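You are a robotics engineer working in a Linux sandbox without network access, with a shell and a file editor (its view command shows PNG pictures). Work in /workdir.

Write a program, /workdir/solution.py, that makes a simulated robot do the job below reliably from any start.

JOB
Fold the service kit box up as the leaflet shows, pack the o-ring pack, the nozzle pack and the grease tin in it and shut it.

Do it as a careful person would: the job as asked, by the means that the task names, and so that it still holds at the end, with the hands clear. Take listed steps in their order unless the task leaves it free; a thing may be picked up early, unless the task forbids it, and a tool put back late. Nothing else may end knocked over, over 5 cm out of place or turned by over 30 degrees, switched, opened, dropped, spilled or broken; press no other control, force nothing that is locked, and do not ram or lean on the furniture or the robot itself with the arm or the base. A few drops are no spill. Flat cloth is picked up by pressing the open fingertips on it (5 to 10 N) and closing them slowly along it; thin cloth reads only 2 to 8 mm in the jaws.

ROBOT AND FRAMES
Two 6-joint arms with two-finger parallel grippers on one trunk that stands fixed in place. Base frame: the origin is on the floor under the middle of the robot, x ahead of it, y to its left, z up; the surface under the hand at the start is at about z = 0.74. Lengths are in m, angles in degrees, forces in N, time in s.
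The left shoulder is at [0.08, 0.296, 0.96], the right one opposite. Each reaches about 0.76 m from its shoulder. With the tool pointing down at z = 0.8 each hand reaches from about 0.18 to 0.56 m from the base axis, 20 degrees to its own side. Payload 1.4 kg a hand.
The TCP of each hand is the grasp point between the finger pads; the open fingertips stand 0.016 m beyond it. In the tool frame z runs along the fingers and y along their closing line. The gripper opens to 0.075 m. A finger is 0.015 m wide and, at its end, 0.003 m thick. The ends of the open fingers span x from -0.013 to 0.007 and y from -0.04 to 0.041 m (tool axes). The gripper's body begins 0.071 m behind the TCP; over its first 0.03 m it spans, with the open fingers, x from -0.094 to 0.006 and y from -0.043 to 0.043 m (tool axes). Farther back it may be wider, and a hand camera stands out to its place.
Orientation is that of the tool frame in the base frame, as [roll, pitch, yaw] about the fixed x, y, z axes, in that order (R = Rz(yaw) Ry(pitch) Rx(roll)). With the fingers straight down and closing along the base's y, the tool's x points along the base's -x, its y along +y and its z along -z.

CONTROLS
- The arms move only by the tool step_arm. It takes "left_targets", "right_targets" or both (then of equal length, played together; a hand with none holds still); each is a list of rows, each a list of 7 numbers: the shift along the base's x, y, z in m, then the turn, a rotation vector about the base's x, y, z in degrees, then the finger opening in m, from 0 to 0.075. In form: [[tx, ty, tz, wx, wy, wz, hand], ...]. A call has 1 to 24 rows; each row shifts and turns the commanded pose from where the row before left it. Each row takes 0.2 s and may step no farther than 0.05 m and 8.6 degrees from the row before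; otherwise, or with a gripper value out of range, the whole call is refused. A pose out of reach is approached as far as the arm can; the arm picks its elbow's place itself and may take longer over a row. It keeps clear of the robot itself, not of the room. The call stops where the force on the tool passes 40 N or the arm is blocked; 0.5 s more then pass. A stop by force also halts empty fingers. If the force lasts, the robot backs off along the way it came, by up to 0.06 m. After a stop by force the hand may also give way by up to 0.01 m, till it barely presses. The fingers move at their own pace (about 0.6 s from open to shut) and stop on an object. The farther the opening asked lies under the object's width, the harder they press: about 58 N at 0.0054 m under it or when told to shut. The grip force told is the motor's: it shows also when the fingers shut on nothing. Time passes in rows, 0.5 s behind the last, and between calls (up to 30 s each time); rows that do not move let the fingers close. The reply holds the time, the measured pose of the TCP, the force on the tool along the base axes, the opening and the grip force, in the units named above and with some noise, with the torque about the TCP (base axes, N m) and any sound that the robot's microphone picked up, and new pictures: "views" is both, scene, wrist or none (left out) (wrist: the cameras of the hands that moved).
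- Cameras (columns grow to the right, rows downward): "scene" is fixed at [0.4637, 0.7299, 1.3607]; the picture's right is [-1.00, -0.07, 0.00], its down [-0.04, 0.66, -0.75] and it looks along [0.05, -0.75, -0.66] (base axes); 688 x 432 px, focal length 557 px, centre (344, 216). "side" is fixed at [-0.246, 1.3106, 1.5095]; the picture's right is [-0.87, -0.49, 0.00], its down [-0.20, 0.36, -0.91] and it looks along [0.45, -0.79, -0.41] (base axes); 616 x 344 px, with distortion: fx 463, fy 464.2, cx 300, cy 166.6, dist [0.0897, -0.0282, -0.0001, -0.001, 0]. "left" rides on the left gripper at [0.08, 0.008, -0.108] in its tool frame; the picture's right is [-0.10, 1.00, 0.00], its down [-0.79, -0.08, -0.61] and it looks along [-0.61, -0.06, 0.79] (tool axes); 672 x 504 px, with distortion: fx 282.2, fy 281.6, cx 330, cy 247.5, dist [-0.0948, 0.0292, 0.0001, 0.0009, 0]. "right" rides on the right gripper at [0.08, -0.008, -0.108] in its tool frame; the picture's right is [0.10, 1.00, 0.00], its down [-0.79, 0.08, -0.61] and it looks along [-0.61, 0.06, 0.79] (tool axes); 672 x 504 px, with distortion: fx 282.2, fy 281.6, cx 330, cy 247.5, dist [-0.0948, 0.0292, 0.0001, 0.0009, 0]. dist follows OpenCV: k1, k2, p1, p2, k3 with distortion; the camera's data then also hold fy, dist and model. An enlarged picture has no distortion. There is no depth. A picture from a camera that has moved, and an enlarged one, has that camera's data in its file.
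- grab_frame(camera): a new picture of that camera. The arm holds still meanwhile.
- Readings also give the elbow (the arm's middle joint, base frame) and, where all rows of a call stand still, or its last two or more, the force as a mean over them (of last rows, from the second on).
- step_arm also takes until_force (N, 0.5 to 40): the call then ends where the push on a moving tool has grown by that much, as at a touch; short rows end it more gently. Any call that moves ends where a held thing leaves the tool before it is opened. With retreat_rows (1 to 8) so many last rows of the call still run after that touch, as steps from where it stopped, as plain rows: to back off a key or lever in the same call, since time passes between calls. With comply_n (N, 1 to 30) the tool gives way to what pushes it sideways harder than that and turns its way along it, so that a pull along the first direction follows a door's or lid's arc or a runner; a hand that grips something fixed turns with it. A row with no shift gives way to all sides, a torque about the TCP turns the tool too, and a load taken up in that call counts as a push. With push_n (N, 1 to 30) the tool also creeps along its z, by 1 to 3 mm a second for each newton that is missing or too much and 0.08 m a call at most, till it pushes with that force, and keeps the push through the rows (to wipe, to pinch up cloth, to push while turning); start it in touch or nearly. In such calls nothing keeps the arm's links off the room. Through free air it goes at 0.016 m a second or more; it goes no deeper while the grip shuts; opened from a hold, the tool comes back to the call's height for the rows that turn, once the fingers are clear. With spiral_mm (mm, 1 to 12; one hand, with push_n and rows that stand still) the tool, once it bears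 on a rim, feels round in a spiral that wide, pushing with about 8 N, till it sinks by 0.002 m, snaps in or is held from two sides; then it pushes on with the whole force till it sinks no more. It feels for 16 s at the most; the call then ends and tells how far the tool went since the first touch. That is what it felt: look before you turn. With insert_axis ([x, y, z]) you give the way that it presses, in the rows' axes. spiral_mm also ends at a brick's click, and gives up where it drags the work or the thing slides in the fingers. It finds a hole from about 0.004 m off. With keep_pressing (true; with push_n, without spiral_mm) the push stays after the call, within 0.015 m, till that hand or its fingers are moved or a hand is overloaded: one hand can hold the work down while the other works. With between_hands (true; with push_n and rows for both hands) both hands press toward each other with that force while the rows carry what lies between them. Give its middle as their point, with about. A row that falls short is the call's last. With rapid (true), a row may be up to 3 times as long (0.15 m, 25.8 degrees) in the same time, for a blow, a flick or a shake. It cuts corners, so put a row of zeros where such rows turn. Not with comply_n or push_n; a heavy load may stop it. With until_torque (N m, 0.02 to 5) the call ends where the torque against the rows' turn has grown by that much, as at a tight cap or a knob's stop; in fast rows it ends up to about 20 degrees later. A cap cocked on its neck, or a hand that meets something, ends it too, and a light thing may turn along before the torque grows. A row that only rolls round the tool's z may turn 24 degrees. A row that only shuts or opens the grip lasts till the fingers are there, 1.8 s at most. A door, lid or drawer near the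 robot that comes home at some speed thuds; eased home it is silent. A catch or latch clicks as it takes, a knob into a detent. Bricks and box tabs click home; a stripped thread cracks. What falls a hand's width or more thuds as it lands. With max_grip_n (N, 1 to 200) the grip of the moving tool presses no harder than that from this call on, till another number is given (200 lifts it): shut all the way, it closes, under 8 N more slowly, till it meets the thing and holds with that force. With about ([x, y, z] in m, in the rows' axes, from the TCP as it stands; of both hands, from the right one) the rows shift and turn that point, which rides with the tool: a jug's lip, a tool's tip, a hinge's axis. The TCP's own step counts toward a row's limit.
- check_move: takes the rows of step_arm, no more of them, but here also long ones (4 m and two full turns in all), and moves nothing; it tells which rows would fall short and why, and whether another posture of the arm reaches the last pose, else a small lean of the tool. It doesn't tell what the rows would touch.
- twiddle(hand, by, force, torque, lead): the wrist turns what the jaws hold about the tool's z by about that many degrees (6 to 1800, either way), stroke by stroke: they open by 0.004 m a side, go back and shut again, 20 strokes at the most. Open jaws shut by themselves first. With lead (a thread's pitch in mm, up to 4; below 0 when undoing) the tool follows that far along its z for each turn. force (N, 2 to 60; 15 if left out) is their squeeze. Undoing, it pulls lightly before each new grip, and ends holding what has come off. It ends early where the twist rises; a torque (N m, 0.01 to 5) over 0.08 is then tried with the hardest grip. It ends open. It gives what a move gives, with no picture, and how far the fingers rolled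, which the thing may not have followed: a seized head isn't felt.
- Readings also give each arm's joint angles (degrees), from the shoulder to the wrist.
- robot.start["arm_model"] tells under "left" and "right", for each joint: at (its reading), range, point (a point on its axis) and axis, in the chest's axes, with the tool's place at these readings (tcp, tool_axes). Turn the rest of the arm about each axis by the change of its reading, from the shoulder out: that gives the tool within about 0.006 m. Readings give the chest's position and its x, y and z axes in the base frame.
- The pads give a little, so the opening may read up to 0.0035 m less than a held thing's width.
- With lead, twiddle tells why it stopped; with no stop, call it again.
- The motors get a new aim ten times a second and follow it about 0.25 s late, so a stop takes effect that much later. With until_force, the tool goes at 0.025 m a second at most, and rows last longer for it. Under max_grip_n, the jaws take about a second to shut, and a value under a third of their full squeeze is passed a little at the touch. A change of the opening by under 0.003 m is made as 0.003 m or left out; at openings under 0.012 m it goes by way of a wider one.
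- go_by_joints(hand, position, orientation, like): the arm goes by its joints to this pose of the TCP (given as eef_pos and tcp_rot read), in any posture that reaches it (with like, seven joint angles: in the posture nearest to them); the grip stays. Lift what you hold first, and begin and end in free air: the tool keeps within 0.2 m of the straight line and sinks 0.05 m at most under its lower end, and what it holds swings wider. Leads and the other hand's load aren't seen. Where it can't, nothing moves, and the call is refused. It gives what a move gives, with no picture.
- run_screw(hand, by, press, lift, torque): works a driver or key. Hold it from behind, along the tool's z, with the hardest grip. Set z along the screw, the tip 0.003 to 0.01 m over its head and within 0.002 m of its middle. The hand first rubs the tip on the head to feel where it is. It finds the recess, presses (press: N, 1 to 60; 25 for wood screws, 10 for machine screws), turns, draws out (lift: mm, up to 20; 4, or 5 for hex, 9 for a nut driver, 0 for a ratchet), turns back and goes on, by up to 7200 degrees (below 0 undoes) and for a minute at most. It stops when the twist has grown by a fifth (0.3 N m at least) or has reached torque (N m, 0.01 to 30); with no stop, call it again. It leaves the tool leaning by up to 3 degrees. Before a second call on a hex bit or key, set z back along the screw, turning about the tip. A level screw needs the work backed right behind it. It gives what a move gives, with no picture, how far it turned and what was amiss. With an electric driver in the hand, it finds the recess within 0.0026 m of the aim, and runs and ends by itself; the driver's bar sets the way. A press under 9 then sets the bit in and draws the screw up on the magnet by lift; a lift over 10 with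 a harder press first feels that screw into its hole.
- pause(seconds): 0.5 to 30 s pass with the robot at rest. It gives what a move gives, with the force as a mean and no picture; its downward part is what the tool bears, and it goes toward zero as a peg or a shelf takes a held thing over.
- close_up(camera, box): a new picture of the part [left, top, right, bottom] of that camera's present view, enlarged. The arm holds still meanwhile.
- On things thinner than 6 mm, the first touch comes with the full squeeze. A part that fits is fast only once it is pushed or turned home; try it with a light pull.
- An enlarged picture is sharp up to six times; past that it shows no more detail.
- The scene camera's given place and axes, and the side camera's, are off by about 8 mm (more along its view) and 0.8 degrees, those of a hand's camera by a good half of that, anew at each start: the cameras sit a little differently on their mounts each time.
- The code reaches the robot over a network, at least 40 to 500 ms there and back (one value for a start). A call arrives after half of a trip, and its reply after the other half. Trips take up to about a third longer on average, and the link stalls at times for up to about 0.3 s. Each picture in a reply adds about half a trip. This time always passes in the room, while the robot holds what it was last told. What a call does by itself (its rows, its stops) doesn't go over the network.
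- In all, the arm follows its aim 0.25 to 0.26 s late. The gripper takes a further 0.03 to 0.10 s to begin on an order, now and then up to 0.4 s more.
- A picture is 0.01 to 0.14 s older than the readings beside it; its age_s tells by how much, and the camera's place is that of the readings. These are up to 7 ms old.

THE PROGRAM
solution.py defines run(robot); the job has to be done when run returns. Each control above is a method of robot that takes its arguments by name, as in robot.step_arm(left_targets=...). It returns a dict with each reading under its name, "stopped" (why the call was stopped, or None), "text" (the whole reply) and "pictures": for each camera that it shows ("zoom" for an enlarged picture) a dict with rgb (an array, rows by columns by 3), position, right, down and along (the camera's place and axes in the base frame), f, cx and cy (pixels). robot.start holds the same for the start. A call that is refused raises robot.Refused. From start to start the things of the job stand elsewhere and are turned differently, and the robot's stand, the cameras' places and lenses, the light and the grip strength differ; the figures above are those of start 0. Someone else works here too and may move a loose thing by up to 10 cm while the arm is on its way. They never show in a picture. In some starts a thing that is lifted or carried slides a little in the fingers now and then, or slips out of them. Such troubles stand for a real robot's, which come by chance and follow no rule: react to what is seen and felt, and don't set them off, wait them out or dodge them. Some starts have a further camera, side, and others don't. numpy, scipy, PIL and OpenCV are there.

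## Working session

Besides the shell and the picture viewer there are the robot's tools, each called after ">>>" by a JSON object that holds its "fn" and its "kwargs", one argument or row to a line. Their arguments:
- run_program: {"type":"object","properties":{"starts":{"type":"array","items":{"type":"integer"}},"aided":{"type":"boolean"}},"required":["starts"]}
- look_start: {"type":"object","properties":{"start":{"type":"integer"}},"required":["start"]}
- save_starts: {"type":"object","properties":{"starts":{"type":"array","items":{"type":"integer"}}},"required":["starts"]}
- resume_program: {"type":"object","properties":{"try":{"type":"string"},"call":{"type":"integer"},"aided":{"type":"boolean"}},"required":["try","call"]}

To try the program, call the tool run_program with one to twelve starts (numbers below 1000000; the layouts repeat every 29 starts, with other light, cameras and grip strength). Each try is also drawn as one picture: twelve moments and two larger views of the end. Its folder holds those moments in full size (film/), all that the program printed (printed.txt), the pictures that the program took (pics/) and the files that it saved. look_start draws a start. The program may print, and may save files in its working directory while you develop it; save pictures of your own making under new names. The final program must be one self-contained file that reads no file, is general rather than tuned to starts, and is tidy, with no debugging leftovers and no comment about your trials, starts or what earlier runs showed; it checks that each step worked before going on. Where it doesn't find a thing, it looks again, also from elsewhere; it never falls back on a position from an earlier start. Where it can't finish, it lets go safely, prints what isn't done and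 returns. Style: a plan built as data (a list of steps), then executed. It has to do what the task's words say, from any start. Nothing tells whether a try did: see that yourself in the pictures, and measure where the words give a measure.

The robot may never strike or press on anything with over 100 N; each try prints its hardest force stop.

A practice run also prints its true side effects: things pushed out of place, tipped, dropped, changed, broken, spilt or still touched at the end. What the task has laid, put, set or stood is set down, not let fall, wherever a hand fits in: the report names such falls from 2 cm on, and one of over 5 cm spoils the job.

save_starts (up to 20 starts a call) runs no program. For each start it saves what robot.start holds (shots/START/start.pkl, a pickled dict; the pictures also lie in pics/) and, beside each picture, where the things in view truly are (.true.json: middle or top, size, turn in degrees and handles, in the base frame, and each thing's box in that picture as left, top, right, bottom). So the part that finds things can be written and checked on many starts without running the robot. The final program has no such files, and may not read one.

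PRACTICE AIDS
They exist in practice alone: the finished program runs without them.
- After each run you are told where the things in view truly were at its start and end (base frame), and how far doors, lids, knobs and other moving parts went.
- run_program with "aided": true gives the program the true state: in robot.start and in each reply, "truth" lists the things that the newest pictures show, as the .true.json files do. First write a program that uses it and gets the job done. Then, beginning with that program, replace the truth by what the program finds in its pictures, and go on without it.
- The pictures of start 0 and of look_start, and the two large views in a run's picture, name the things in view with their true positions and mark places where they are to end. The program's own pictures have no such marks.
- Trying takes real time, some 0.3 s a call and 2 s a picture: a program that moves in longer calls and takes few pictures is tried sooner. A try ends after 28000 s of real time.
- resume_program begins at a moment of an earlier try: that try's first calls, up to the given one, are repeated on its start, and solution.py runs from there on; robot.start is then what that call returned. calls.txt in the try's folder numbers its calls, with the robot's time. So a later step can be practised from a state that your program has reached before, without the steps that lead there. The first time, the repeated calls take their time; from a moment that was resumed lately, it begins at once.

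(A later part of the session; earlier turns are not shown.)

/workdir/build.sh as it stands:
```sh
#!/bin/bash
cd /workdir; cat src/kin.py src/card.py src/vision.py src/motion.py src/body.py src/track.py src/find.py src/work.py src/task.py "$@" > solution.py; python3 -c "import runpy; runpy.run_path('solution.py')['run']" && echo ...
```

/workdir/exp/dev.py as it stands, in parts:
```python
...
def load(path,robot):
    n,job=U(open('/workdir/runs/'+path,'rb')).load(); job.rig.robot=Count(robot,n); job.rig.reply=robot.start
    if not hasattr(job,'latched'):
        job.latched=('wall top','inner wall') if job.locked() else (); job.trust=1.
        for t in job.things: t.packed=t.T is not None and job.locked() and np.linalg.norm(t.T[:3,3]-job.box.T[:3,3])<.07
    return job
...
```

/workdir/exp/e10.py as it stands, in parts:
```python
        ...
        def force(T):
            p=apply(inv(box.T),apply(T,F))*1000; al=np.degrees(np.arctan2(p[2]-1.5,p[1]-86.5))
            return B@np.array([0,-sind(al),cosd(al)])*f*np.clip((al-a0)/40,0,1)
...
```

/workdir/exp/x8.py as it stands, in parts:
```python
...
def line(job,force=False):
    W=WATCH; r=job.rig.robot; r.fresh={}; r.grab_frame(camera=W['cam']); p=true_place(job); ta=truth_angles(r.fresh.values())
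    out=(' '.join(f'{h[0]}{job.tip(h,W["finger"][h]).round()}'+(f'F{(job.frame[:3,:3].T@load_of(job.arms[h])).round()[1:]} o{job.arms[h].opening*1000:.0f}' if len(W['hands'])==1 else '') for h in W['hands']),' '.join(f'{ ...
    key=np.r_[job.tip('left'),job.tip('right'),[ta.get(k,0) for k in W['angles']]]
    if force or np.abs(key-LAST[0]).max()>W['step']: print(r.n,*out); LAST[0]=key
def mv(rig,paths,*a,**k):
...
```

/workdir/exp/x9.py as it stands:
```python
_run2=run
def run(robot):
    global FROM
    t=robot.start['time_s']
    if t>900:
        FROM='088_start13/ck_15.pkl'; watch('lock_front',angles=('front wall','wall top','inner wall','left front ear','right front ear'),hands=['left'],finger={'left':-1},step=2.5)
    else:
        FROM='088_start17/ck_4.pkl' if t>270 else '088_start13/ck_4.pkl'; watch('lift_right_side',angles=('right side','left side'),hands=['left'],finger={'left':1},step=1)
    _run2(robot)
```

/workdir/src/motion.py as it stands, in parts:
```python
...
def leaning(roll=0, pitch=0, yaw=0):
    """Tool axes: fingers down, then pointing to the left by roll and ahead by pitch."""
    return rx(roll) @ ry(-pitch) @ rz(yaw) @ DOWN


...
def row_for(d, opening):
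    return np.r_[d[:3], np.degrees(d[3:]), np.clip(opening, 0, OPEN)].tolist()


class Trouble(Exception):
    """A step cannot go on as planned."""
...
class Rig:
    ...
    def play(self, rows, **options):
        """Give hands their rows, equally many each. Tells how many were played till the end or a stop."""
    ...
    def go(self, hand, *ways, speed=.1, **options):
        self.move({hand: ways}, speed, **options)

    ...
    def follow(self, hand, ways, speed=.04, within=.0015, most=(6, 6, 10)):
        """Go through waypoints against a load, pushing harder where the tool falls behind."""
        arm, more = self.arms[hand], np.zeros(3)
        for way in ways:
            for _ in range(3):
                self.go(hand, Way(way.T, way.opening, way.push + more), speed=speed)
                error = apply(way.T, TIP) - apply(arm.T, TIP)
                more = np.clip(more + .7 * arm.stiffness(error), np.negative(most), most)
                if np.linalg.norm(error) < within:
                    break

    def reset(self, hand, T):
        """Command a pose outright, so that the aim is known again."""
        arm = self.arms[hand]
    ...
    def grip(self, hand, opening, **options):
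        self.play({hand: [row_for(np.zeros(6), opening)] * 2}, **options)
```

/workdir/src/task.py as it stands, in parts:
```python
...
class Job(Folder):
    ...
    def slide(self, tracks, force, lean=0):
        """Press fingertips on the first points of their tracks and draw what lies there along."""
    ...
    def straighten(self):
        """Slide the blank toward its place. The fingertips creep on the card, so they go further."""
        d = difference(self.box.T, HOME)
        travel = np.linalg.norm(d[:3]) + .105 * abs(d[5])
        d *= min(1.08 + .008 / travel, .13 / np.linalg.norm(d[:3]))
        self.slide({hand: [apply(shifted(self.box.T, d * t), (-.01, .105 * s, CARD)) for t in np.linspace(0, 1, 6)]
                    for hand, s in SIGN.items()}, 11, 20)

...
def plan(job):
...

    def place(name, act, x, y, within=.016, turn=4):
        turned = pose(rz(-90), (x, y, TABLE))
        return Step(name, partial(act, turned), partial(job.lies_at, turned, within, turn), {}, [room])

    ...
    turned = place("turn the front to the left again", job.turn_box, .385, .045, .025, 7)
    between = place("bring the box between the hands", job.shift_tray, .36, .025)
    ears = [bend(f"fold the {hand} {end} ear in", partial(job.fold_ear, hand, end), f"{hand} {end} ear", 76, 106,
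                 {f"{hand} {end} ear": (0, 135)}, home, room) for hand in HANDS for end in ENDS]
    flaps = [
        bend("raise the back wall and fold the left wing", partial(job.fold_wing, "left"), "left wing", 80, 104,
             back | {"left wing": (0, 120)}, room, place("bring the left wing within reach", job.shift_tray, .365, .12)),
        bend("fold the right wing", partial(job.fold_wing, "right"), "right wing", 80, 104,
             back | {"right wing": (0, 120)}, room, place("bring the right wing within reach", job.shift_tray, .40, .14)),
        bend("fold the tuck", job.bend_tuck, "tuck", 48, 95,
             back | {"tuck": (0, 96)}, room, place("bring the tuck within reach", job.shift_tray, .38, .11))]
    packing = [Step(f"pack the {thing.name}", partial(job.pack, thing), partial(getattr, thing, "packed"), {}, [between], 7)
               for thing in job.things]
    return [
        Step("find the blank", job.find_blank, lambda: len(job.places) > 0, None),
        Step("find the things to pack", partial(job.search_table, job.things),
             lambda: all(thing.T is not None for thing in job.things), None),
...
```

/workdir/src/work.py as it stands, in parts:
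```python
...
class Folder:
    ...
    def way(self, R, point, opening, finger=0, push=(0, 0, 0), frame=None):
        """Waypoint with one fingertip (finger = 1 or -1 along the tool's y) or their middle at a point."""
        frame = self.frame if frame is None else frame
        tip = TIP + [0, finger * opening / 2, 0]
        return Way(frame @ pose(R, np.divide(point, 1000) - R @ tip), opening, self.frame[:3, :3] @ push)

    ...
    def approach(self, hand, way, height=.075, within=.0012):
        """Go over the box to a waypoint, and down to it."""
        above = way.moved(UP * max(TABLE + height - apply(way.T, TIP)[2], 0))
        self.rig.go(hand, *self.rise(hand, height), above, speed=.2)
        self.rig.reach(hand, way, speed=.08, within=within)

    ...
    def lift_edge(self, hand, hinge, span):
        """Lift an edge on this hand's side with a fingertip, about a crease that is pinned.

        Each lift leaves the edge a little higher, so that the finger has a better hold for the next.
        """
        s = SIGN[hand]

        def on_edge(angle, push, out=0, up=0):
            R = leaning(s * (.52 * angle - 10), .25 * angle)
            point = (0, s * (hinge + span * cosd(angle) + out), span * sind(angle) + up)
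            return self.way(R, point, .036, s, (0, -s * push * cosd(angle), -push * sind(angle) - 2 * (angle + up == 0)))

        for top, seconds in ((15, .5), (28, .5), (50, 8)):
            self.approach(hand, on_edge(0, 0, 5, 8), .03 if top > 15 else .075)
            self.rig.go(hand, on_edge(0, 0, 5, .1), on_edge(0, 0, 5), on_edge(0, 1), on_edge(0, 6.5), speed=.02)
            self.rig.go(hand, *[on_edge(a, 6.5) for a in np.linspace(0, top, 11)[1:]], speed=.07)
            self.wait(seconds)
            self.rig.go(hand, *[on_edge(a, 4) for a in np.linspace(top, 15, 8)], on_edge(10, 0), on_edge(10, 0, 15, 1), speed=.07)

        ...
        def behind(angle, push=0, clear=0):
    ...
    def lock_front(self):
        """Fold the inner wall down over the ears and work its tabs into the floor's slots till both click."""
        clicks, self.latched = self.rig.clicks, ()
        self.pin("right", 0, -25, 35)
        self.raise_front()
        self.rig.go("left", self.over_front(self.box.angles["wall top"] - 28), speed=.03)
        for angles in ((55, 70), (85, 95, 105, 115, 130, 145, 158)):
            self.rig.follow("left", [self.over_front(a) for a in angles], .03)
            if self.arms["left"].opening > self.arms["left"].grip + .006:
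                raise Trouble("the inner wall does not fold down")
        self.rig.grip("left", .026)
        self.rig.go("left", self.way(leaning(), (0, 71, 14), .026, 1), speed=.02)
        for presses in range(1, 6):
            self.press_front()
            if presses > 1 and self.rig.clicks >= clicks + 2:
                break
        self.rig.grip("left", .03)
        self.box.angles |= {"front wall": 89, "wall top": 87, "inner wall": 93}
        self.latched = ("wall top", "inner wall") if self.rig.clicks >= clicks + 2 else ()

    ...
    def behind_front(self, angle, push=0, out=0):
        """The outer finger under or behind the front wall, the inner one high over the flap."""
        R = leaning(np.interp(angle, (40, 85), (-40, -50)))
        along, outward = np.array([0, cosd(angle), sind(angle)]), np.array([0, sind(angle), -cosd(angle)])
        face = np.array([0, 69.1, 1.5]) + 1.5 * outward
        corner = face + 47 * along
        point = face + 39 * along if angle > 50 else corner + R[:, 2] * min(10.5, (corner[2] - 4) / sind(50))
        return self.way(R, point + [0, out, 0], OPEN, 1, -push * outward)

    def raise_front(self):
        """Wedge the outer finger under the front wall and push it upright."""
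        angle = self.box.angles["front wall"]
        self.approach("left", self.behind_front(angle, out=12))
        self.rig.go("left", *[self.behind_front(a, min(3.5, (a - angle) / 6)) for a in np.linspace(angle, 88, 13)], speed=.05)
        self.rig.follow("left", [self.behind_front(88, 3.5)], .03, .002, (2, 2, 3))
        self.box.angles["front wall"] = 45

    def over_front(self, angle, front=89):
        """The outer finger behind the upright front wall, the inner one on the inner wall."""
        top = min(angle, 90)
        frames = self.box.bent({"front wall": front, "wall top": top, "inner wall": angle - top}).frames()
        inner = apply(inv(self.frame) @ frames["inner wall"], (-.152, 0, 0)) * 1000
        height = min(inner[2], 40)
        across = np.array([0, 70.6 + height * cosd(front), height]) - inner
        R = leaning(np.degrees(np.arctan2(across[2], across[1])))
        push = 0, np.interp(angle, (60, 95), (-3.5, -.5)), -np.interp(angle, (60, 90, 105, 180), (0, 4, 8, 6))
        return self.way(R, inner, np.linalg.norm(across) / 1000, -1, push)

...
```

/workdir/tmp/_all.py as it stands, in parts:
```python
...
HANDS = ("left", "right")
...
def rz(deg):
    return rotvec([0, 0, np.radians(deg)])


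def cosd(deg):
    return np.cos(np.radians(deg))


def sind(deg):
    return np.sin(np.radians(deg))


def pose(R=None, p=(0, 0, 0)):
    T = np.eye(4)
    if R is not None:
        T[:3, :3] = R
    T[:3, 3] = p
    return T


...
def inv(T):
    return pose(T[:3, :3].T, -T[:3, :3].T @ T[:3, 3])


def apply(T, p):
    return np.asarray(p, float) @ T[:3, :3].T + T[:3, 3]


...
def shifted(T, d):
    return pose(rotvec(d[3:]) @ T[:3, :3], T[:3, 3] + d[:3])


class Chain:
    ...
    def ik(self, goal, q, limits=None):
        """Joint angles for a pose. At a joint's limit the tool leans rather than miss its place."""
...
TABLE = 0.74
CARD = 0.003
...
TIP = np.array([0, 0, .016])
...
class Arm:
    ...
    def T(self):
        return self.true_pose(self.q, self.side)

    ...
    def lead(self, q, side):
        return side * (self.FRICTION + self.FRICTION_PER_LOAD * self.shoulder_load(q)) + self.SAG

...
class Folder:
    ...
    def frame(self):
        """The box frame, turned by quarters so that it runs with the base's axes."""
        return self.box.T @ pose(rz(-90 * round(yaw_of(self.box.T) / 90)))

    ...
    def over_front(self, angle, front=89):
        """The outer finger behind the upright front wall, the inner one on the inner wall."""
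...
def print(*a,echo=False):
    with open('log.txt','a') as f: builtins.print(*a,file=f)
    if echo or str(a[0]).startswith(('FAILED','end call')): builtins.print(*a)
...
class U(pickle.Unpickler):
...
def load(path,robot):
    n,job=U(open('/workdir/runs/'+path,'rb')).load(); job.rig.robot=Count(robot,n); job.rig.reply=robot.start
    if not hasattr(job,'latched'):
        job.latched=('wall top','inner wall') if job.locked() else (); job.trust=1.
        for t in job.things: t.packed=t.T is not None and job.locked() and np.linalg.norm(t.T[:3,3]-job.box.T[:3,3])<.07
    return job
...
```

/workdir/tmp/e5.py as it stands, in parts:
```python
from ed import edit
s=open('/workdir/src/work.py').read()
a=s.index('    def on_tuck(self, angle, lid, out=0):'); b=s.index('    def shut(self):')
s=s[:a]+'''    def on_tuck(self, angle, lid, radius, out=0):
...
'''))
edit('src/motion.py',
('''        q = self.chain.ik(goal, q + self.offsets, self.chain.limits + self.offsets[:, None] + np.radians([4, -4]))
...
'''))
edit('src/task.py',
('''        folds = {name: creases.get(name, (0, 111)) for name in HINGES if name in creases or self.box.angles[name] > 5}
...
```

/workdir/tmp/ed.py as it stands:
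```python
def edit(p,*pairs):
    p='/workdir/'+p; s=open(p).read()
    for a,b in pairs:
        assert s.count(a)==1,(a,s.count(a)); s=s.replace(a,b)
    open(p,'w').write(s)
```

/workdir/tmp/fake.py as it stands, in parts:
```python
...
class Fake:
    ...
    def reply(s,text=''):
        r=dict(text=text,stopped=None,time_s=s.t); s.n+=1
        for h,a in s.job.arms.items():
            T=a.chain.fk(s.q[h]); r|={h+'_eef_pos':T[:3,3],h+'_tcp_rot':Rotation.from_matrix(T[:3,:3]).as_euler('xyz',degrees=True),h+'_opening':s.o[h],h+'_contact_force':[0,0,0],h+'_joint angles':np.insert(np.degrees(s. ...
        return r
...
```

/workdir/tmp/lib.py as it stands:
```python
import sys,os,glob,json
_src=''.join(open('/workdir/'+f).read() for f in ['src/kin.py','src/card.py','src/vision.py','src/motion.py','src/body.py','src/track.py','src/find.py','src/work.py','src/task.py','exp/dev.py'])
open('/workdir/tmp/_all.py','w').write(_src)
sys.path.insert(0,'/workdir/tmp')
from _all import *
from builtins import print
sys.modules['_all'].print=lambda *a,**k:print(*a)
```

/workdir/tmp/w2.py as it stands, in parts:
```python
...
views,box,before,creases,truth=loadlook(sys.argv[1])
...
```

```bash
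cd /workdir; cat runs/089_start17/log.txt | cut -c1-200; echo; head -42 runs/090_start13/log.txt | cut -c1-200
```

```text
resumed 088_start17/ck_4.pkl
[4] lift the right side call 218 real0
220 l[-81. 244. 219.]F[-1. -2.] o0 RS=-0 LS=-0 b[-2.  8.  2.] 1 t0
222 l[-81. 244. 219.]F[-1. -3.] o0 RS=-0 LS=-0 b[-2.  8.  2.] 1 t0
224 l[-81. 244. 219.]F[-1. -2.] o0 RS=-0 LS=-0 b[-2.  8.  2.] 1 t0
226 l[-81. 244. 219.]F[-1. -2.] o0 RS=-0 LS=-0 b[-2.  8.  1.] 1 t0
228 l[  3. 135.  76.]F[-0. -1.] o36 RS=-0 LS=-0 b[-2.  8.  1.] 1 t0
230 l[ -1. 137.  12.]F[-0. -3.] o36 RS=-0 LS=-0 b[-2.  8.  1.] 1 t0
232 l[  4. 134.  14.]F[-0. -3.] o36 RS=-0 LS=-0 b[-2.  8.  1.] 1 t0
234 l[  2. 136.  13.]F[-0. -3.] o36 RS=-0 LS=-0 b[-2.  8.  1.] 1 t0
236 l[ -2. 138.  11.]F[-0. -3.] o36 RS=-0 LS=-0 b[-2.  8.  1.] 1 t0
238 l[  5. 133.  14.]F[-0. -3.] o36 RS=-0 LS=-0 b[-2.  8.  2.] 1 t0
240 l[ 7. 99.  8.]F[-0. -2.] o36 RS=-0 LS=-0 b[-2.  8.  2.] 1 t0
242 l[ 9. 89. 65.]F[-1. -3.] o36 RS=-0 LS=-0 b[-2.  8.  2.] 1 t0
245 l[ -1. 139.  46.]F[ 0. -4.] o36 RS=-0 LS=-0 b[-2.  8.  2.] 1 t0
247 l[ -4. 138.  30.]F[-0. -3.] o36 RS=-0 LS=-0 b[-2.  8.  2.] 1 t0
249 l[ -2. 137.  12.]F[-0. -2.] o36 RS=-0 LS=-0 b[-2.  8.  2.] 1 t0
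253 l[  1. 137.  12.]F[-1. -2.] o36 RS=-0 LS=-0 b[-2.  8.  2.] 1 t0
255 l[ -0. 136.  12.]F[-0. -2.] o36 RS=-0 LS=-0 b[-2.  8.  2.] 1 t0
257 l[ -3. 137.  11.]F[-0. -2.] o36 RS=-0 LS=-0 b[-2.  8.  2.] 1 t0
259 l[ 6. 98.  8.]F[-0. -2.] o36 RS=-0 LS=-0 b[-2.  8.  2.] 1 t0
261 l[  6.  71. 103.]F[-0. -1.] o36 RS=-0 LS=-0 b[-2.  8.  2.] 1 t0
264 l[  1. 141.  47.]F[-0. -5.] o36 RS=-0 LS=-0 b[-2.  8.  2.] 1 t0
266 l[ -3. 139.  29.]F[-1. -2.] o36 RS=-0 LS=-0 b[-2.  8.  2.] 1 t0
268 l[ -1. 138.  12.]F[-1. -3.] o36 RS=-0 LS=-0 b[-2.  8.  2.] 1 t0
270 l[  1. 137.  13.]F[-1. -3.] o36 RS=-0 LS=-0 b[-2.  8.  2.] 1 t0
274 l[ -2. 137.  11.]F[-0. -3.] o36 RS=-0 LS=-0 b[-2.  8.  2.] 1 t0
276 l[  2. 137.  12.]F[-1. -3.] o36 RS=-0 LS=-0 b[-2.  8.  2.] 1 t0
278 l[ 8. 98.  9.]F[-0. -3.] o36 RS=-0 LS=-0 b[-2.  8.  2.] 1 t0
280 l[  2.  25. 155.]F[-0. -1.] o36 RS=-0 LS=-0 b[-3.  8.  2.] 1 t0
283 l[  0. 141.  45.]F[-0. -3.] o36 RS=-0 LS=-0 b[-3.  7.  2.] 1 t0
285 l[  0. 141.  45.]F[-0. -4.] o36 RS=-0 LS=-0 b[-3.  7.  2.] 1 t0

resumed 088_start13/ck_15.pkl
[15] lock the front wall call 461 real0
463 l[-107.  192.  218.]F[-1. -3.] o0 FW=12 WT=65 IW=1 LFE=93 RFE=88 b[2. 7. 2.] 1 t0
465 l[-107.  192.  217.]F[-1. -3.] o0 FW=12 WT=65 IW=1 LFE=93 RFE=88 b[2. 7. 2.] 1 t0
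469 l[-108.  192.  217.]F[-1. -3.] o0 FW=12 WT=65 IW=1 LFE=93 RFE=88 b[6. 7. 1.] 2 t0
471 l[ -4.  66. 100.]F[-1. -1.] o75 FW=12 WT=65 IW=1 LFE=93 RFE=88 b[6. 7. 1.] 2 t0
473 l[-6. 66. 52.]F[-0. -1.] o75 FW=12 WT=65 IW=1 LFE=93 RFE=88 b[6. 7. 1.] 2 t0
475 l[-1. 67. 53.]F[-1. -1.] o75 FW=12 WT=65 IW=1 LFE=93 RFE=88 b[6. 7. 1.] 2 t0
481 l[-3. 25. 96.]F[-4.  0.] o75 FW=83 WT=65 IW=1 LFE=93 RFE=89 b[6. 7. 1.] 2 t0
483 l[-3. 23. 96.]F[-3.  1.] o75 FW=85 WT=65 IW=1 LFE=93 RFE=91 b[6. 7. 1.] 2 t0
489 l[ 1. 43. 90.]F[-3. -3.] o44 FW=88 WT=64 IW=1 LFE=93 RFE=95 b[6. 7. 1.] 2 t0
491 l[ 2. 30. 86.]F[-2. -3.] o44 FW=82 WT=76 IW=1 LFE=93 RFE=94 b[6. 7. 1.] 2 t0
493 l[ 2. 34. 82.]F[-2. -5.] o44 FW=77 WT=89 IW=2 LFE=92 RFE=94 b[6. 7. 1.] 2 t0
497 l[ 3. 30. 70.]F[-0. -9.] o44 FW=72 WT=100 IW=3 LFE=90 RFE=92 b[6. 7. 1.] 2 t0
503 l[ 3. 26. 60.]F[-1. -5.] o41 FW=73 WT=100 IW=3 LFE=90 RFE=92 b[6. 7. 1.] 2 t0
509 l[ 3. 26. 52.]F[  0. -12.] o40 FW=72 WT=100 IW=3 LFE=90 RFE=92 b[6. 7. 1.] 2 t0
513 l[ 1. 29. 51.]F[  1. -16.] o40 FW=72 WT=101 IW=3 LFE=89 RFE=91 b[6. 7. 1.] 2 t0
515 l[ 4. 28. 45.]F[  1. -19.] o41 FW=72 WT=101 IW=3 LFE=89 RFE=91 b[6. 7. 1.] 2 t0
517 l[ 1. 29. 45.]F[  1. -19.] o40 FW=71 WT=101 IW=3 LFE=89 RFE=90 b[6. 7. 1.] 2 t0
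525 l[ 1. 33. 44.]F[  1. -22.] o37 FW=70 WT=102 IW=3 LFE=88 RFE=88 b[6. 7. 1.] 2 t0
533 l[-0. 41. 41.]F[ -1. -25.] o32 FW=66 WT=105 IW=-1 LFE=88 RFE=88 b[5. 7. 1.] 2 t0
537 l[-0. 42. 42.]F[ -2. -25.] o32 FW=63 WT=106 IW=-0 LFE=88 RFE=88 b[5. 7. 1.] 2 t0
539 l[-1. 46. 41.]F[ -2. -27.] o26 FW=57 WT=108 IW=0 LFE=88 RFE=88 b[5. 7. 1.] 2 t0
546 l[ 2. 47. 44.]F[ -2. -14.] o26 FW=53 WT=109 IW=3 LFE=88 RFE=88 b[5. 7. 1.] 2 t0
  call 547 ['stopped in row 1 (left hand): the force on the tool passed its limit at 40 N (the readings are from after the stop); the commanded pose is now the measured one']
549 l[-0. 63. 42.]F[ -1. -25.] o0 FW=35 WT=114 IW=7 LFE=107 RFE=107 b[5. 7. 1.] 2 t0
554 l[ 4. 59. 48.]F[-0. -3.] o0 FW=37 WT=114 IW=8 LFE=130 RFE=130 b[5. 7. 1.] 2 t0
557 l[ 4. 51. 45.]F[ -1. -12.] o18 FW=33 WT=115 IW=7 LFE=107 RFE=107 b[5. 7. 1.] 2 t0
561 l[ 3. 54. 43.]F[ -1. -12.] o18 FW=27 WT=118 IW=6 LFE=97 RFE=97 b[5. 7. 2.] 2 t0
565 l[ 1. 59. 17.]F[-0. -0.] o18 FW=7 WT=152 IW=9 LFE=106 RFE=106 b[5. 7. 1.] 2 t0
568 l[ 1. 64.  5.]F[ 1. -9.] o0 FW=23 WT=155 IW=22 LFE=126 RFE=118 b[5. 8. 1.] 2 t0
576 l[ 0. 58. 12.]F[0. 2.] o18 FW=22 WT=155 IW=22 LFE=126 RFE=113 b[ 6. 11.  1.] 2 t0
587 l[-1. 69.  6.]F[-0. -9.] o0 FW=22 WT=155 IW=23 LFE=125 RFE=94 b[ 6. 12.  1.] 2 t0
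595 l[ 0. 59. 11.]F[-0.  2.] o18 FW=22 WT=155 IW=22 LFE=116 RFE=95 b[ 6. 13.  1.] 2 t0
599 l[-0. 56. 14.]F[0. 1.] o18 FW=23 WT=155 IW=22 LFE=116 RFE=95 b[ 6. 13.  1.] 2 t0
606 l[-2. 68.  5.]F[ 0. -9.] o0 FW=24 WT=155 IW=22 LFE=114 RFE=96 b[ 6. 13.  1.] 2 t0
614 l[-0. 58. 12.]F[-0.  2.] o18 FW=24 WT=155 IW=22 LFE=113 RFE=97 b[ 6. 14.  1.] 2 t0
625 l[-1. 69.  2.]F[ 0. -8.] o0 FW=25 WT=155 IW=22 LFE=111 RFE=97 b[ 6. 15.  1.] 3 t0
633 l[-0. 58. 12.]F[-0.  2.] o18 FW=22 WT=155 IW=22 LFE=108 RFE=95 b[ 6. 21.  1.] 1 t0
639 l[ 0. 56. 14.]F[0. 1.] o18 FW=23 WT=155 IW=22 LFE=108 RFE=95 b[ 6. 21.  1.] 1 t0
641 l[-3. 58. 12.]F[0. 2.] o18 FW=23 WT=155 IW=22 LFE=108 RFE=95 b[ 6. 21.  1.] 1 t0
```

```bash
cd /workdir; cat > tmp/g2.py <<'E'
from lib import *
np.set_printoptions(precision=2,suppress=True,linewidth=200)
for d in sorted(glob.glob('/workdir/runs/088_start*'),key=lambda s:int(s.split('start')[-1])):
    R={h:[] for h in HANDS}
    for p in glob.glob(d+'/ck_*.pkl'):
        n,job=U(open(p,'rb')).load()
        if n==0: continue
        for h,a in job.arms.items():
            qa=a.chain.ik(a.aim,a.q); R[h].append(np.r_[np.degrees(qa-a.q-a.lead(a.q,a.side)),a.side])
    for h in R:
        r=np.array(R[h]); print(d[-7:],h[0],'mean',r[:,:6].mean(0),'x side',(r[:,:6]*r[:,6:]).mean(0),'side',r[:,6:].mean(0).round(1))
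E
cd tmp; python3 g2.py
```

```text
_start1 l mean [-0.14  0.5  -0.22  0.04 -0.18 -0.13] x side [ 0.05 -0.36 -0.06 -0.01  0.   -0.17] side [-0.7 -0.5  0.4  0.6 -0.4 -0.3]
_start1 r mean [ 0.14  0.25  0.16 -0.1  -0.13 -0.04] x side [-0.16 -0.21 -0.14 -0.09  0.07 -0.08] side [-0.7 -0.4 -0.3  0.8 -0.  -0.3]
_start3 l mean [ 0.17  0.52  0.   -0.15  0.1   0.1 ] x side [-0.17 -0.6   0.04 -0.15 -0.2  -0.25] side [-1.  -0.7  0.6  1.  -0.5 -0.5]
_start3 r mean [-0.09  0.31 -0.11 -0.01 -0.06 -0.12] x side [ 0.09 -0.19  0.19 -0.07 -0.09 -0.01] side [-0.9 -0.5 -0.2  0.8 -0.4 -0.3]
_start4 l mean [-0.23  0.55 -0.22  0.03 -0.07 -0.25] x side [ 0.25 -0.46 -0.32  0.04 -0.1  -0.1 ] side [-0.9 -0.6  0.4  0.9 -0.4 -0.3]
_start4 r mean [ 0.16  0.31  0.    0.03 -0.18 -0.05] x side [-0.13 -0.27 -0.07  0.03 -0.01 -0.2 ] side [-0.5 -0.5 -0.1  1.  -0.1 -0.5]
_start6 l mean [ 0.05  0.38 -0.06 -0.11  0.01 -0.15] x side [-0.09 -0.36 -0.16 -0.12 -0.08 -0.08] side [-0.8 -0.5  0.1  0.7 -0.7 -0.4]
_start6 r mean [ 0.12  0.37 -0.11  0.01 -0.09 -0.02] x side [-0.12 -0.26 -0.11 -0.01  0.01 -0.27] side [-0.7 -0.4 -0.1  0.8 -0.1 -0.2]
_start9 l mean [ 0.15  0.42 -0.14  0.02  0.07  0.04] x side [-0.14 -0.38 -0.08  0.01 -0.08 -0.09] side [-0.9 -0.6  0.1  0.9 -0.5 -0.6]
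_start9 r mean [ 0.15  0.36 -0.12 -0.06  0.04  0.05] x side [-0.13 -0.29 -0.15  0.03 -0.07  0.08] side [-0.5 -0.5 -0.1  0.7 -0.2 -0.1]
start10 l mean [-0.01  0.58 -0.39  0.39  0.07  0.07] x side [ 0.06 -0.36 -0.11  0.39  0.02 -0.02] side [-0.5 -0.6  0.4  0.7 -0.5 -0.4]
start10 r mean [ 0.3   0.37 -0.11  0.1  -0.    0.12] x side [-0.39 -0.41  0.03  0.13  0.   -0.15] side [-0.7 -0.4 -0.1  0.9 -0.1 -0.4]
start13 l mean [0.17 0.24 0.1  0.06 0.05 0.13] x side [-0.17 -0.31  0.2   0.06 -0.26 -0.17] side [-1.  -0.2  0.5  1.  -0.5 -0.5]
start13 r mean [ 0.22  0.48 -0.12 -0.04  0.07  0.16] x side [-0.18 -0.37  0.   -0.19 -0.05 -0.05] side [-0.6 -0.7 -0.1  0.5 -0.2 -0.2]
start14 l mean [-0.09  0.47 -0.03  0.15 -0.1  -0.11] x side [ 0.08 -0.37 -0.12  0.15 -0.02 -0.2 ] side [-0.8 -0.7  0.5  1.  -0.6 -0.2]
start14 r mean [ 0.11  0.25 -0.03 -0.04 -0.02  0.09] x side [-0.1  -0.24  0.01 -0.04 -0.2  -0.16] side [-0.8 -0.3 -0.4  0.7 -0.1 -0.3]
start15 l mean [-0.21  0.29 -0.08  0.26 -0.28 -0.15] x side [ 0.18 -0.27 -0.07  0.28  0.14 -0.34] side [-0.7 -0.6  0.2  0.9 -0.7 -0.3]
start15 r mean [0.22 0.   0.09 0.03 0.02 0.33] x side [-0.21 -0.15 -0.04  0.03 -0.13 -0.33] side [-0.7 -0.1 -0.4  1.  -0.1 -0.5]
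start16 l mean [-0.22  0.64 -0.34  0.15  0.01 -0.13] x side [ 0.22 -0.66 -0.37  0.16 -0.16 -0.1 ] side [-1.  -0.7  0.5  0.9 -0.6 -0.6]
start16 r mean [ 0.12  0.18  0.16 -0.02  0.04  0.03] x side [-0.08 -0.31 -0.17 -0.05 -0.   -0.15] side [-0.7 -0.3 -0.2  0.7  0.  -0.2]
start17 l mean [-0.27  0.17  0.47 -0.52  0.04 -0.29] x side [ 0.27 -0.09  0.44  0.05 -0.38 -0.36] side [-1.   0.5  0.   0.5  0.5  0.5]
start17 r mean [ 0.04  0.25 -0.   -0.15  0.    0.22] x side [-0.06 -0.04 -0.09  0.11 -0.07 -0.19] side [ 0.5  0.   0.   0.  -0.5  0. ]
start18 l mean [-0.33  0.67 -0.12  0.08 -0.18 -0.23] x side [ 0.32 -0.56 -0.17  0.14  0.14 -0.  ] side [-0.7 -0.4  0.4  0.8 -0.8 -0.5]
start18 r mean [ 0.16  0.31 -0.16  0.06  0.   -0.05] x side [-0.19 -0.06 -0.08  0.08 -0.08 -0.08] side [-0.9 -0.3 -0.1  0.6 -0.  -0.2]
```

```bash
cd /workdir; cat runs/087_start13/log.txt | cut -c1-150 | head -40; python3 - <<'E'
import sys; sys.path.insert(0,'/workdir/tmp')
from lib import *
n,job=U(open('/workdir/runs/088_start13/ck_15.pkl','rb')).load()
for a in (30,39,55,70,85,95,105,115,130,145,158):
    w=job.over_front(a); T=inv(job.frame)@w.T
    print(a,apply(T,TIP+[0,-w.opening/2,0])*1000,apply(T,TIP+[0,w.opening/2,0])*1000,round(w.opening*1000),np.degrees(np.arctan2(T[1,2],-T[2,2])).round(),job.frame[:3,:3].T@w.push)
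E
```

```text
resumed 068_start13/ck_15.pkl
[15] lock the front wall call 379 real0
381 l[-105.  195.  215.]F[-1. -2.] o0 FW=16 WT=57 IW=1 b[3. 7. 1.] 1 t0
383 l[-105.  195.  215.]F[-1. -2.] o0 FW=16 WT=57 IW=1 b[3. 7. 1.] 1 t0
387 l[-106.  195.  215.]F[-1. -2.] o0 FW=16 WT=57 IW=1 b[5. 7. 1.] 2 t0
389 l[-1. 64. 95.]F[0. 2.] o75 FW=17 WT=57 IW=1 b[5. 7. 1.] 2 t0
391 l[-4. 64. 51.]F[-0.  1.] o75 FW=17 WT=57 IW=1 b[5. 7. 1.] 2 t0
395 l[-1. 63. 50.]F[0. 1.] o75 FW=17 WT=57 IW=1 b[5. 7. 1.] 2 t0
401 l[-0. 25. 94.]F[-4.  1.] o75 FW=82 WT=57 IW=1 b[5. 7. 1.] 2 t0
407 l[-0. 24. 97.]F[-4.  2.] o75 FW=86 WT=57 IW=1 b[5. 7. 1.] 2 t0
409 l[ 2. 52. 76.]F[-3.  1.] o45 FW=85 WT=56 IW=1 b[5. 7. 1.] 2 t0
411 l[ 2. 37. 70.]F[-2.  1.] o45 FW=89 WT=56 IW=1 b[5. 7. 1.] 2 t0
413 l[ 1. 38. 70.]F[-2.  1.] o45 FW=86 WT=57 IW=1 b[5. 7. 1.] 2 t0
417 l[-1. 34. 62.]F[-1. -1.] o42 FW=89 WT=65 IW=3 b[5. 7. 1.] 2 t0
419 l[-0. 30. 48.]F[-0. -1.] o42 FW=91 WT=83 IW=6 b[5. 7. 1.] 2 t0
423 l[ 1. 32. 52.]F[-0. -1.] o42 FW=87 WT=82 IW=5 b[5. 7. 1.] 2 t0
425 l[ 0. 32. 42.]F[ 1. -1.] o39 FW=89 WT=93 IW=8 b[5. 7. 1.] 2 t0
429 l[-0. 33. 44.]F[ 0. -0.] o39 FW=87 WT=92 IW=7 b[5. 7. 1.] 2 t0
431 l[ 0. 33. 38.]F[ 1. -2.] o39 FW=90 WT=97 IW=10 b[5. 7. 1.] 2 t0
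435 l[ 0. 33. 40.]F[ 1. -2.] o39 FW=88 WT=96 IW=8 b[5. 7. 1.] 2 t0
437 l[ 1. 34. 37.]F[ 0. -2.] o39 FW=88 WT=98 IW=13 b[5. 7. 1.] 2 t0
443 l[ 1. 39. 32.]F[-0. -4.] o34 FW=88 WT=98 IW=25 b[5. 7. 1.] 2 t0
445 l[ 0. 37. 29.]F[-0. -4.] o34 FW=89 WT=98 IW=29 b[5. 7. 1.] 2 t0
447 l[ 0. 44. 19.]F[ 0. -2.] o27 FW=89 WT=97 IW=61 b[5. 7. 1.] 2 t0
449 l[-1. 43. 17.]F[ 0. -0.] o28 FW=88 WT=97 IW=52 b[5. 7. 1.] 2 t0
453 l[ 0. 50. 19.]F[0. 1.] o20 FW=89 WT=97 IW=61 b[5. 7. 1.] 2 t0
456 l[ 1. 44. 17.]F[-0. -1.] o26 FW=88 WT=96 IW=55 b[5. 7. 1.] 2 t0
459 l[ 2. 61. 16.]F[ -0. -14.] o9 FW=90 WT=70 IW=110 b[5. 6. 1.] 1 t0
  call 476 ['heard: click, click']
479 l[ 1. 60.  3.]F[ 0. -0.] o9 FW=90 WT=83 IW=97 b[5. 7. 1.] 1 t0
482 l[-0. 57. 14.]F[0. 1.] o18 FW=89 WT=83 IW=96 b[5. 7. 1.] 1 t0
488 l[ 3. 55. 17.]F[0. 0.] o18 FW=89 WT=83 IW=96 b[5. 7. 1.] 1 t0
490 l[-0. 56. 16.]F[0. 0.] o18 FW=89 WT=83 IW=96 b[5. 7. 1.] 1 t0
30 [-0.  52.8 80.4] [-0.  71.3 40. ] 44 -65.0 [-0.  -3.5  0. ]
39 [ 0.  47.7 77.3] [-0.  71.3 40. ] 44 -58.0 [-0.  -3.5  0. ]
55 [-0.  40.  69.9] [-0.  71.3 40. ] 43 -44.0 [-0.  -3.5  0. ]
70 [-0.  34.9 61.4] [ 0.  71.3 40. ] 42 -30.0 [ 0.  -2.6 -1.3]
85 [-0.  32.2 51.9] [ 0.  71.3 40. ] 41 -17.0 [-0.  -1.4 -3.3]
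95 [-0.  31.9 45.8] [-0.  71.3 40. ] 40 -8.0 [-0.  -0.5 -5.3]
105 [-0.  32.4 40.4] [-0.  71.3 40. ] 39 -1.0 [ 0.  -0.5 -8. ]
115 [-0.  34.  35.2] [-0.  71.2 35.2] 37 0.0 [-0.  -0.5 -7.7]
130 [-0.  37.9 28.1] [ 0.  71.1 28.1] 33 0.0 [-0.  -0.5 -7.3]
145 [-0.  43.5 22.2] [ 0.  71.  22.2] 27 0.0 [-0.  -0.5 -6.9]
158 [ 0.  49.5 18.5] [ 0.  70.9 18.5] 21 0.0 [-0.  -0.5 -6.6]
```

```bash
cd /workdir/tmp; python3 - <<'E'
from ed import edit
edit('src/work.py',
('''        def on_edge(angle, push, out=0, up=0):
            R = leaning(s * (.52 * angle - 10), .25 * angle)
            point = (0, s * (hinge + span * cosd(angle) + out), span * sind(angle) + up)
            return self.way(R, point, .036, s, (0, -s * push * cosd(angle), -push * sind(angle) - 2 * (angle + up == 0)))
''','''        def on_edge(angle, push, out=0, up=0, press=0):
            R = leaning(s * (.52 * angle - 10), .25 * angle)
            point = (0, s * (hinge + span * cosd(angle) + out), span * sind(angle) + up)
            return self.way(R, point, .036, s, (0, -s * push * cosd(angle), -push * sind(angle) - press))
'''),
('''            self.approach(hand, on_edge(0, 0, 5, 8), .03 if top > 15 else .075)
            self.rig.go(hand, on_edge(0, 0, 5, .1), on_edge(0, 0, 5), on_edge(0, 1), on_edge(0, 6.5), speed=.02)
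''','''            self.approach(hand, on_edge(0, 0, 6, 8), .03 if top > 15 else .075, .002)
            self.rig.go(hand, on_edge(0, 0, 6), on_edge(0, 0, 6, press=7), speed=.02)
            self.rig.go(hand, on_edge(0, 3, press=5), on_edge(0, 6.5, press=3), speed=.02)
'''),
('''        self.rig.go("left", self.over_front(self.box.angles["wall top"] - 28), speed=.03)
        for angles in ((55, 70), (85, 95, 105, 115, 130, 145, 158)):
            self.rig.follow("left", [self.over_front(a) for a in angles], .03)
            if self.arms["left"].opening > self.arms["left"].grip + .006:
                raise Trouble("the inner wall does not fold down")
''','''        for angles, speed in (([self.box.angles["wall top"] - 28], .01), ((55, 70), .03), ((85, 95, 105, 115, 130), .03), ((145, 158), .03)):
            miss = self.rig.follow("left", [self.over_front(a) for a in angles], speed)
            if miss > .01 or self.arms["left"].opening > self.arms["left"].grip + .006:
                raise Trouble("the inner wall does not fold down")
'''),
('point = face + 39 * along if angle > 50','point = face + 34 * along if angle > 50'),
('min(3.5, (a - angle) / 6)) for a','min(4, (a - angle) / 6)) for a'),
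('[self.behind_front(88, 3.5)]','[self.behind_front(88, 4)]'),
('height = min(inner[2], 40)','height = min(inner[2], 34)'),
('np.interp(angle, (60, 95), (-3.5, -.5))','np.interp(angle, (60, 95), (-4, -.5))'),
)
edit('src/motion.py',
('''        """Go through waypoints against a load, pushing harder where the tool falls behind."""''',
'''        """Go through waypoints against a load, pushing harder where the tool falls behind. Tells the last miss."""'''),
('''                if np.linalg.norm(error) < within:
                    break

    def reset''','''                if np.linalg.norm(error) < within:
                    break
        return np.linalg.norm(error)

    def reset'''),
('''        self.play({hand: [row_for(np.zeros(6), opening)] * 2}, **options)
''','''        self.play({hand: [row_for(np.zeros(6), opening)] * 2}, **options)
        if "force" in (self.reply["stopped"] or ""):
            raise Trouble(self.reply["stopped"])
'''))
edit('src/task.py',
('''        self.slide({hand: [apply(shifted(self.box.T, d * t), (-.01, .105 * s, CARD)) for t in np.linspace(0, 1, 6)]
''','''        ahead = np.clip(.36 - self.box.T[0, 3], -.01, .05)
        self.slide({hand: [apply(shifted(self.box.T, d * t), (ahead, .105 * s, CARD)) for t in np.linspace(0, 1, 6)]
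'''),
('''    def place(name, act, x, y, within=.016, turn=4):
        turned = pose(rz(-90), (x, y, TABLE))
''','''    def place(name, act, x, y, within=.016, turn=4, yaw=-90):
        turned = pose(rz(yaw), (x, y, TABLE))
'''),
('job.shift_tray, .40, .14))','job.shift_tray, .403, .14, .012, 3, -84))'))
E
grep -n "withdraw\|back_off" ../src/*.py | head; cat ed.py; ONLY=17,18 python3 dry2.py .375 | grep -v "^[0-9]* .*s $"; ONLY=15 python3 dry2.py .375 | grep "^15"
```

```text
../src/motion.py:272:    def back_off(self, hand):
../src/task.py:273:    def withdraw(self):
../src/task.py:285:                    self.rig.back_off(hand)
../src/task.py:384:        job.withdraw()
../src/task.py:411:        job.withdraw()
def edit(p,*pairs):
    p='/workdir/'+p; s=open(p).read()
    for a,b in pairs:
        assert s.count(a)==1,(a,s.count(a)); s=s.replace(a,b)
    open(p,'w').write(s)
17 fold the right wing 34s arms=27(wrist/f+) joint right=6(6) aims=26(wrist/f+)
18 fold the tuck 26s arms=36(body/wrist) aims=36(body/wrist)
time 729.200000000003
[[655.0, -64.0], [655.0, 64.0], [483.0, 220.0], [388.0, 225.0], [306.0, 209.0], [243.0, 159.0], [209.0, 109.0], [197.0, 79.0], [189.0, 16.0], [199.0, -48.0], [266.0, -176.0], [321.0, -235.0], [405.0, -242.0], [462.0, -235.0], [511.0, -217.0], [543.0, -200.0], [599.0, -154.0], [622.0, -127.0]]
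15 lock the front wall 71s arms=33(rail/rail)
```

```bash
cd /workdir; python3 - <<'E'
import sys; sys.path.insert(0,'tmp')
from ed import edit
edit('exp/x8.py',("if force or np.abs","out+=(' '.join(f'{job.arms[h].force.round()}' for h in HANDS),)*W.get('forces',0)\n    if force or np.abs"))
edit('exp/x9.py',("finger={'left':1},step=1)","finger={'left':1},step=1,forces=1)"),("'inner wall','left front ear','right front ear')","'inner wall')"))
E
./build.sh exp/dev.py exp/x8.py exp/x9.py
```

```text
built
```

>>> {"fn": "resume_program", "kwargs": {
  "try": "088_start17",
  "call": 218,
  "aided": true
}}

```text
start 17: the program ran to its end; ended at 378 s after 75 calls; force stops 0; side effects: none; picture: runs/091_start17/film.png
truly, at the start (base frame, m): service kit box middle [0.289, 0.004, 0.741], turned -76.0 degrees; o-ring pack middle [0.425, 0.3, 0.749], turned -10.0 degrees; service kit box inside top [0.29, 0.004, 0.743], turned -76.0 degrees; nozzle pack middle [0.481, -0.155, 0.749], turned 37.0 degrees; grease tin middle [0.331, -0.24, 0.749], turned -154.0 degrees; service kit box left back ear middle [0.352, 0.131, 0.741], turned to 0.0 degrees (shut 90.0, open 0.0); service kit box left side middle [0.263, 0.11, 0.741], turned to 0.0 degrees (shut 90.0, open 0.0); service kit box right side middle [0.314, -0.102, 0.741], turned to 0.0 degrees (shut 90.0, open 0.0); service kit box back wall middle [0.378, 0.025, 0.741], turned to -0.0 degrees (shut 90.0, open 0.0); service kit box left lid wing middle [0.441, 0.142, 0.741], turned to 0.0 degrees (shut 90.0, open 0.0); service kit box right back ear middle [0.403, -0.081, 0.741], turned to 0.0 degrees (shut 90.0, open 0.0); service kit box left front ear middle [0.171, 0.088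, 0.741], turned to -0.0 degrees (shut 90.0, open 0.0); service kit box right front ear middle [0.223, -0.124, 0.741], turned to -0.0 degrees (shut 90.0, open 0.0); service kit box lid middle [0.462, 0.046, 0.741], turned to -0.0 degrees (shut 90.0, open 0.0); service kit box front wall middle [0.199, -0.018, 0.741], turned to -0.0 degrees (shut 90.0, open 0.0); service kit box wall top middle [0.174, -0.024, 0.741], turned to -0.0 degrees (shut 90.0, open 0.0)
truly, at the end (base frame, m): service kit box middle [0.367, 0.004, 0.742], turned -87.0 degrees; o-ring pack middle [0.515, 0.262, 0.749], turned 1.0 degrees; service kit box inside top [0.369, 0.004, 0.743], turned -87.0 degrees; nozzle pack middle [0.52, -0.264, 0.749], turned 1.0 degrees; grease tin middle [0.41, -0.315, 0.749], turned -153.0 degrees; service kit box right side middle [0.374, -0.105, 0.745], turned to 9.1 degrees (shut 90.0, open 0.0); service kit box left side middle [0.361, 0.113, 0.742], turned to 1.3 degrees (shut 90.0, open 0.0); service kit box right front ear middle [0.28, -0.11, 0.745], turned to 0.3 degrees (shut 90.0, open 0.0); service kit box right back ear middle [0.465, -0.099, 0.745], turned to 0.8 degrees (shut 90.0, open 0.0); service kit box left back ear middle [0.452, 0.118, 0.742], turned to -0.0 degrees (shut 90.0, open 0.0); service kit box left front ear middle [0.267, 0.107, 0.742], turned to -0.0 degrees (shut 90.0, open 0.0); service kit box front wall middle [0.276, -0.001, 0.742], turned to 0.1 degrees (shut 90.0, open 0.0); service kit box back wall middle [0.459, 0.01, 0.742], turned to -0.0 degrees (shut 90.0, open 0.0); service kit box wall top middle [0.25, -0.003, 0.742], turned to -0.0 degrees (shut 90.0, open 0.0); service kit box inner wall middle [0.224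, -0.005, 0.742], turned to -0.0 degrees (shut 90.0, open 0.0); service kit box right lid wing middle [0.554, -0.084, 0.742], turned to 1.4 degrees (shut 90.0, open 0.0)
truly, parts that move: service kit box left back ear turns from 90 (shut) to 0 (open) degrees: 0 at the start, 0 to 0.3 on the way, -0 at the end; service kit box left side turns from 90 (shut) to 0 (open) degrees: 0 at the start, 0 to 4.3 on the way, 1.3 at the end; service kit box right side turns from 90 (shut) to 0 (open) degrees: 0 at the start, -0.1 to 26.4 on the way, 9.1 at the end; service kit box back wall turns from 90 (shut) to 0 (open) degrees: -0 at the start, -0 to 5.4 on the way, -0 at the end; service kit box left lid wing turns from 90 (shut) to 0 (open) degrees: 0 at the start, 0 to 0 on the way, 0 at the end; service kit box right back ear turns from 90 (shut) to 0 (open) degrees: 0 at the start, 0 to 0.9 on the way, 0.8 at the end; service kit box left front ear turns from 90 (shut) to 0 (open) degrees: -0 at the start, -0.1 to 0.4 on the way, -0 at the end; service kit box right front ear turns from 90 (shut) to 0 (open) degrees: -0 at the start, -0 to 0.3 on the way, 0.3 at the end
resumed 088_start17/ck_4.pkl
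```

>>> {"fn": "resume_program", "kwargs": {
  "try": "088_start13",
  "call": 461,
  "aided": true
}}

```text
start 13: the program ran to its end; ended at 1130 s after 107 calls; force stops 0; side effects: kit mailer is still touched; picture: runs/092_start13/film.png
truly, at the start (base frame, m): service kit box middle [0.378, -0.095, 0.741], turned -67.0 degrees; o-ring pack middle [0.3, 0.073, 0.749], turned 3.0 degrees; service kit box inside top [0.379, -0.094, 0.743], turned -67.0 degrees; nozzle pack middle [0.654, -0.296, 0.749], turned -116.0 degrees; grease tin middle [0.498, -0.255, 0.749], turned -84.0 degrees; service kit box right front ear middle [0.334, -0.232, 0.741], turned to -0.0 degrees (shut 90.0, open 0.0); service kit box left front ear middle [0.248, -0.032, 0.741], turned to -0.0 degrees (shut 90.0, open 0.0); service kit box left side middle [0.334, 0.006, 0.741], turned to 0.0 degrees (shut 90.0, open 0.0); service kit box wall top middle [0.27, -0.141, 0.741], turned to -0.0 degrees (shut 90.0, open 0.0); service kit box inner wall middle [0.246, -0.151, 0.741], turned to 0.0 degrees (shut 90.0, open 0.0); service kit box front wall middle [0.293, -0.131, 0.741], turned to -0.0 degrees (shut 90.0, open 0.0); service kit box right side middle [0.421, -0.195, 0.741], turned to 0.0 degrees (shut 90.0, open 0.0); service kit box left back ear middle [0.418, 0.042, 0.741], turned to 0.0 degrees (shut 90.0, open 0.0); service kit box back wall middle [0.462, -0.058, 0.741], turned to -0.0 degrees (shut 90.0, open 0.0); service kit box right back ear middle [0.505, -0.158, 0.741], turned to 0.0 degrees (shut 90.0, open 0.0); service kit box left lid wing middle [0.505, 0.068, 0.741], turned to 0.0 degrees (shut 90.0, open 0.0)
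truly, at the end (base frame, m): service kit box middle [0.392, 0.055, 0.741], turned -179.0 degrees; o-ring pack middle [0.52, 0.263, 0.749], turned 1.0 degrees; service kit box inside top [0.392, 0.053, 0.743], turned -179.0 degrees; nozzle pack middle [0.481, -0.325, 0.749], turned -116.0 degrees; grease tin middle [0.395, -0.325, 0.749], turned -130.0 degrees; service kit box inner wall middle [0.391, 0.117, 0.765], turned to 91.7 degrees (shut 90.0, open 0.0); service kit box front wall middle [0.391, 0.124, 0.764], turned to 89.3 degrees (shut 90.0, open 0.0); service kit box wall top middle [0.391, 0.121, 0.787], turned to 87.4 degrees (shut 90.0, open 0.0); service kit box right front ear middle [0.333, 0.12, 0.764], turned to 89.6 degrees (shut 90.0, open 0.0); service kit box back wall middle [0.393, -0.037, 0.741], turned to 0.2 degrees (shut 90.0, open 0.0); service kit box left front ear middle [0.449, 0.121, 0.765], turned to 89.6 degrees (shut 90.0, open 0.0); service kit box right back ear middle [0.331, -0.012, 0.764], turned to 89.6 degrees (shut 90.0, open 0.0); service kit box left back ear middle [0.454, -0.011, 0.764], turned to 89.3 degrees (shut 90.0, open 0.0); service kit box right side middle [0.305, 0.054, 0.764], turned to 89.0 degrees (shut 90.0, open 0.0); service kit box left side middle [0.479, 0.056, 0.764], turned to 89.0 degrees (shut 90.0, open 0.0); service kit box lid middle [0.394, -0.124, 0.742], turned to -0.1 degrees (shut 90.0, open 0.0)
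truly, parts that move: service kit box right front ear turns from 90 (shut) to 0 (open) degrees: -0 at the start, -0 to 98.9 on the way, 89.6 at the end; service kit box left front ear turns from 90 (shut) to 0 (open) degrees: -0 at the start, -0 to 98.1 on the way, 89.6 at the end; service kit box left side turns from 90 (shut) to 0 (open) degrees: 0 at the start, 0 to 91.7 on the way, 89 at the end; service kit box wall top turns from 90 (shut) to 0 (open) degrees: -0 at the start, -0 to 98.6 on the way, 87.4 at the end; service kit box inner wall turns from 90 (shut) to 0 (open) degrees: 0 at the start, 0 to 110.1 on the way, 91.7 at the end; service kit box front wall turns from 90 (shut) to 0 (open) degrees: -0 at the start, -0 to 90.7 on the way, 89.3 at the end; service kit box right side turns from 90 (shut) to 0 (open) degrees: 0 at the start, 0 to 91.7 on the way, 89 at the end; service kit box left back ear turns from 90 (shut) to 0 (open) degrees: 0 at the start, 0 to 90.3 on the way, 89.3 at the end
resumed 088_start13/ck_15.pkl
```

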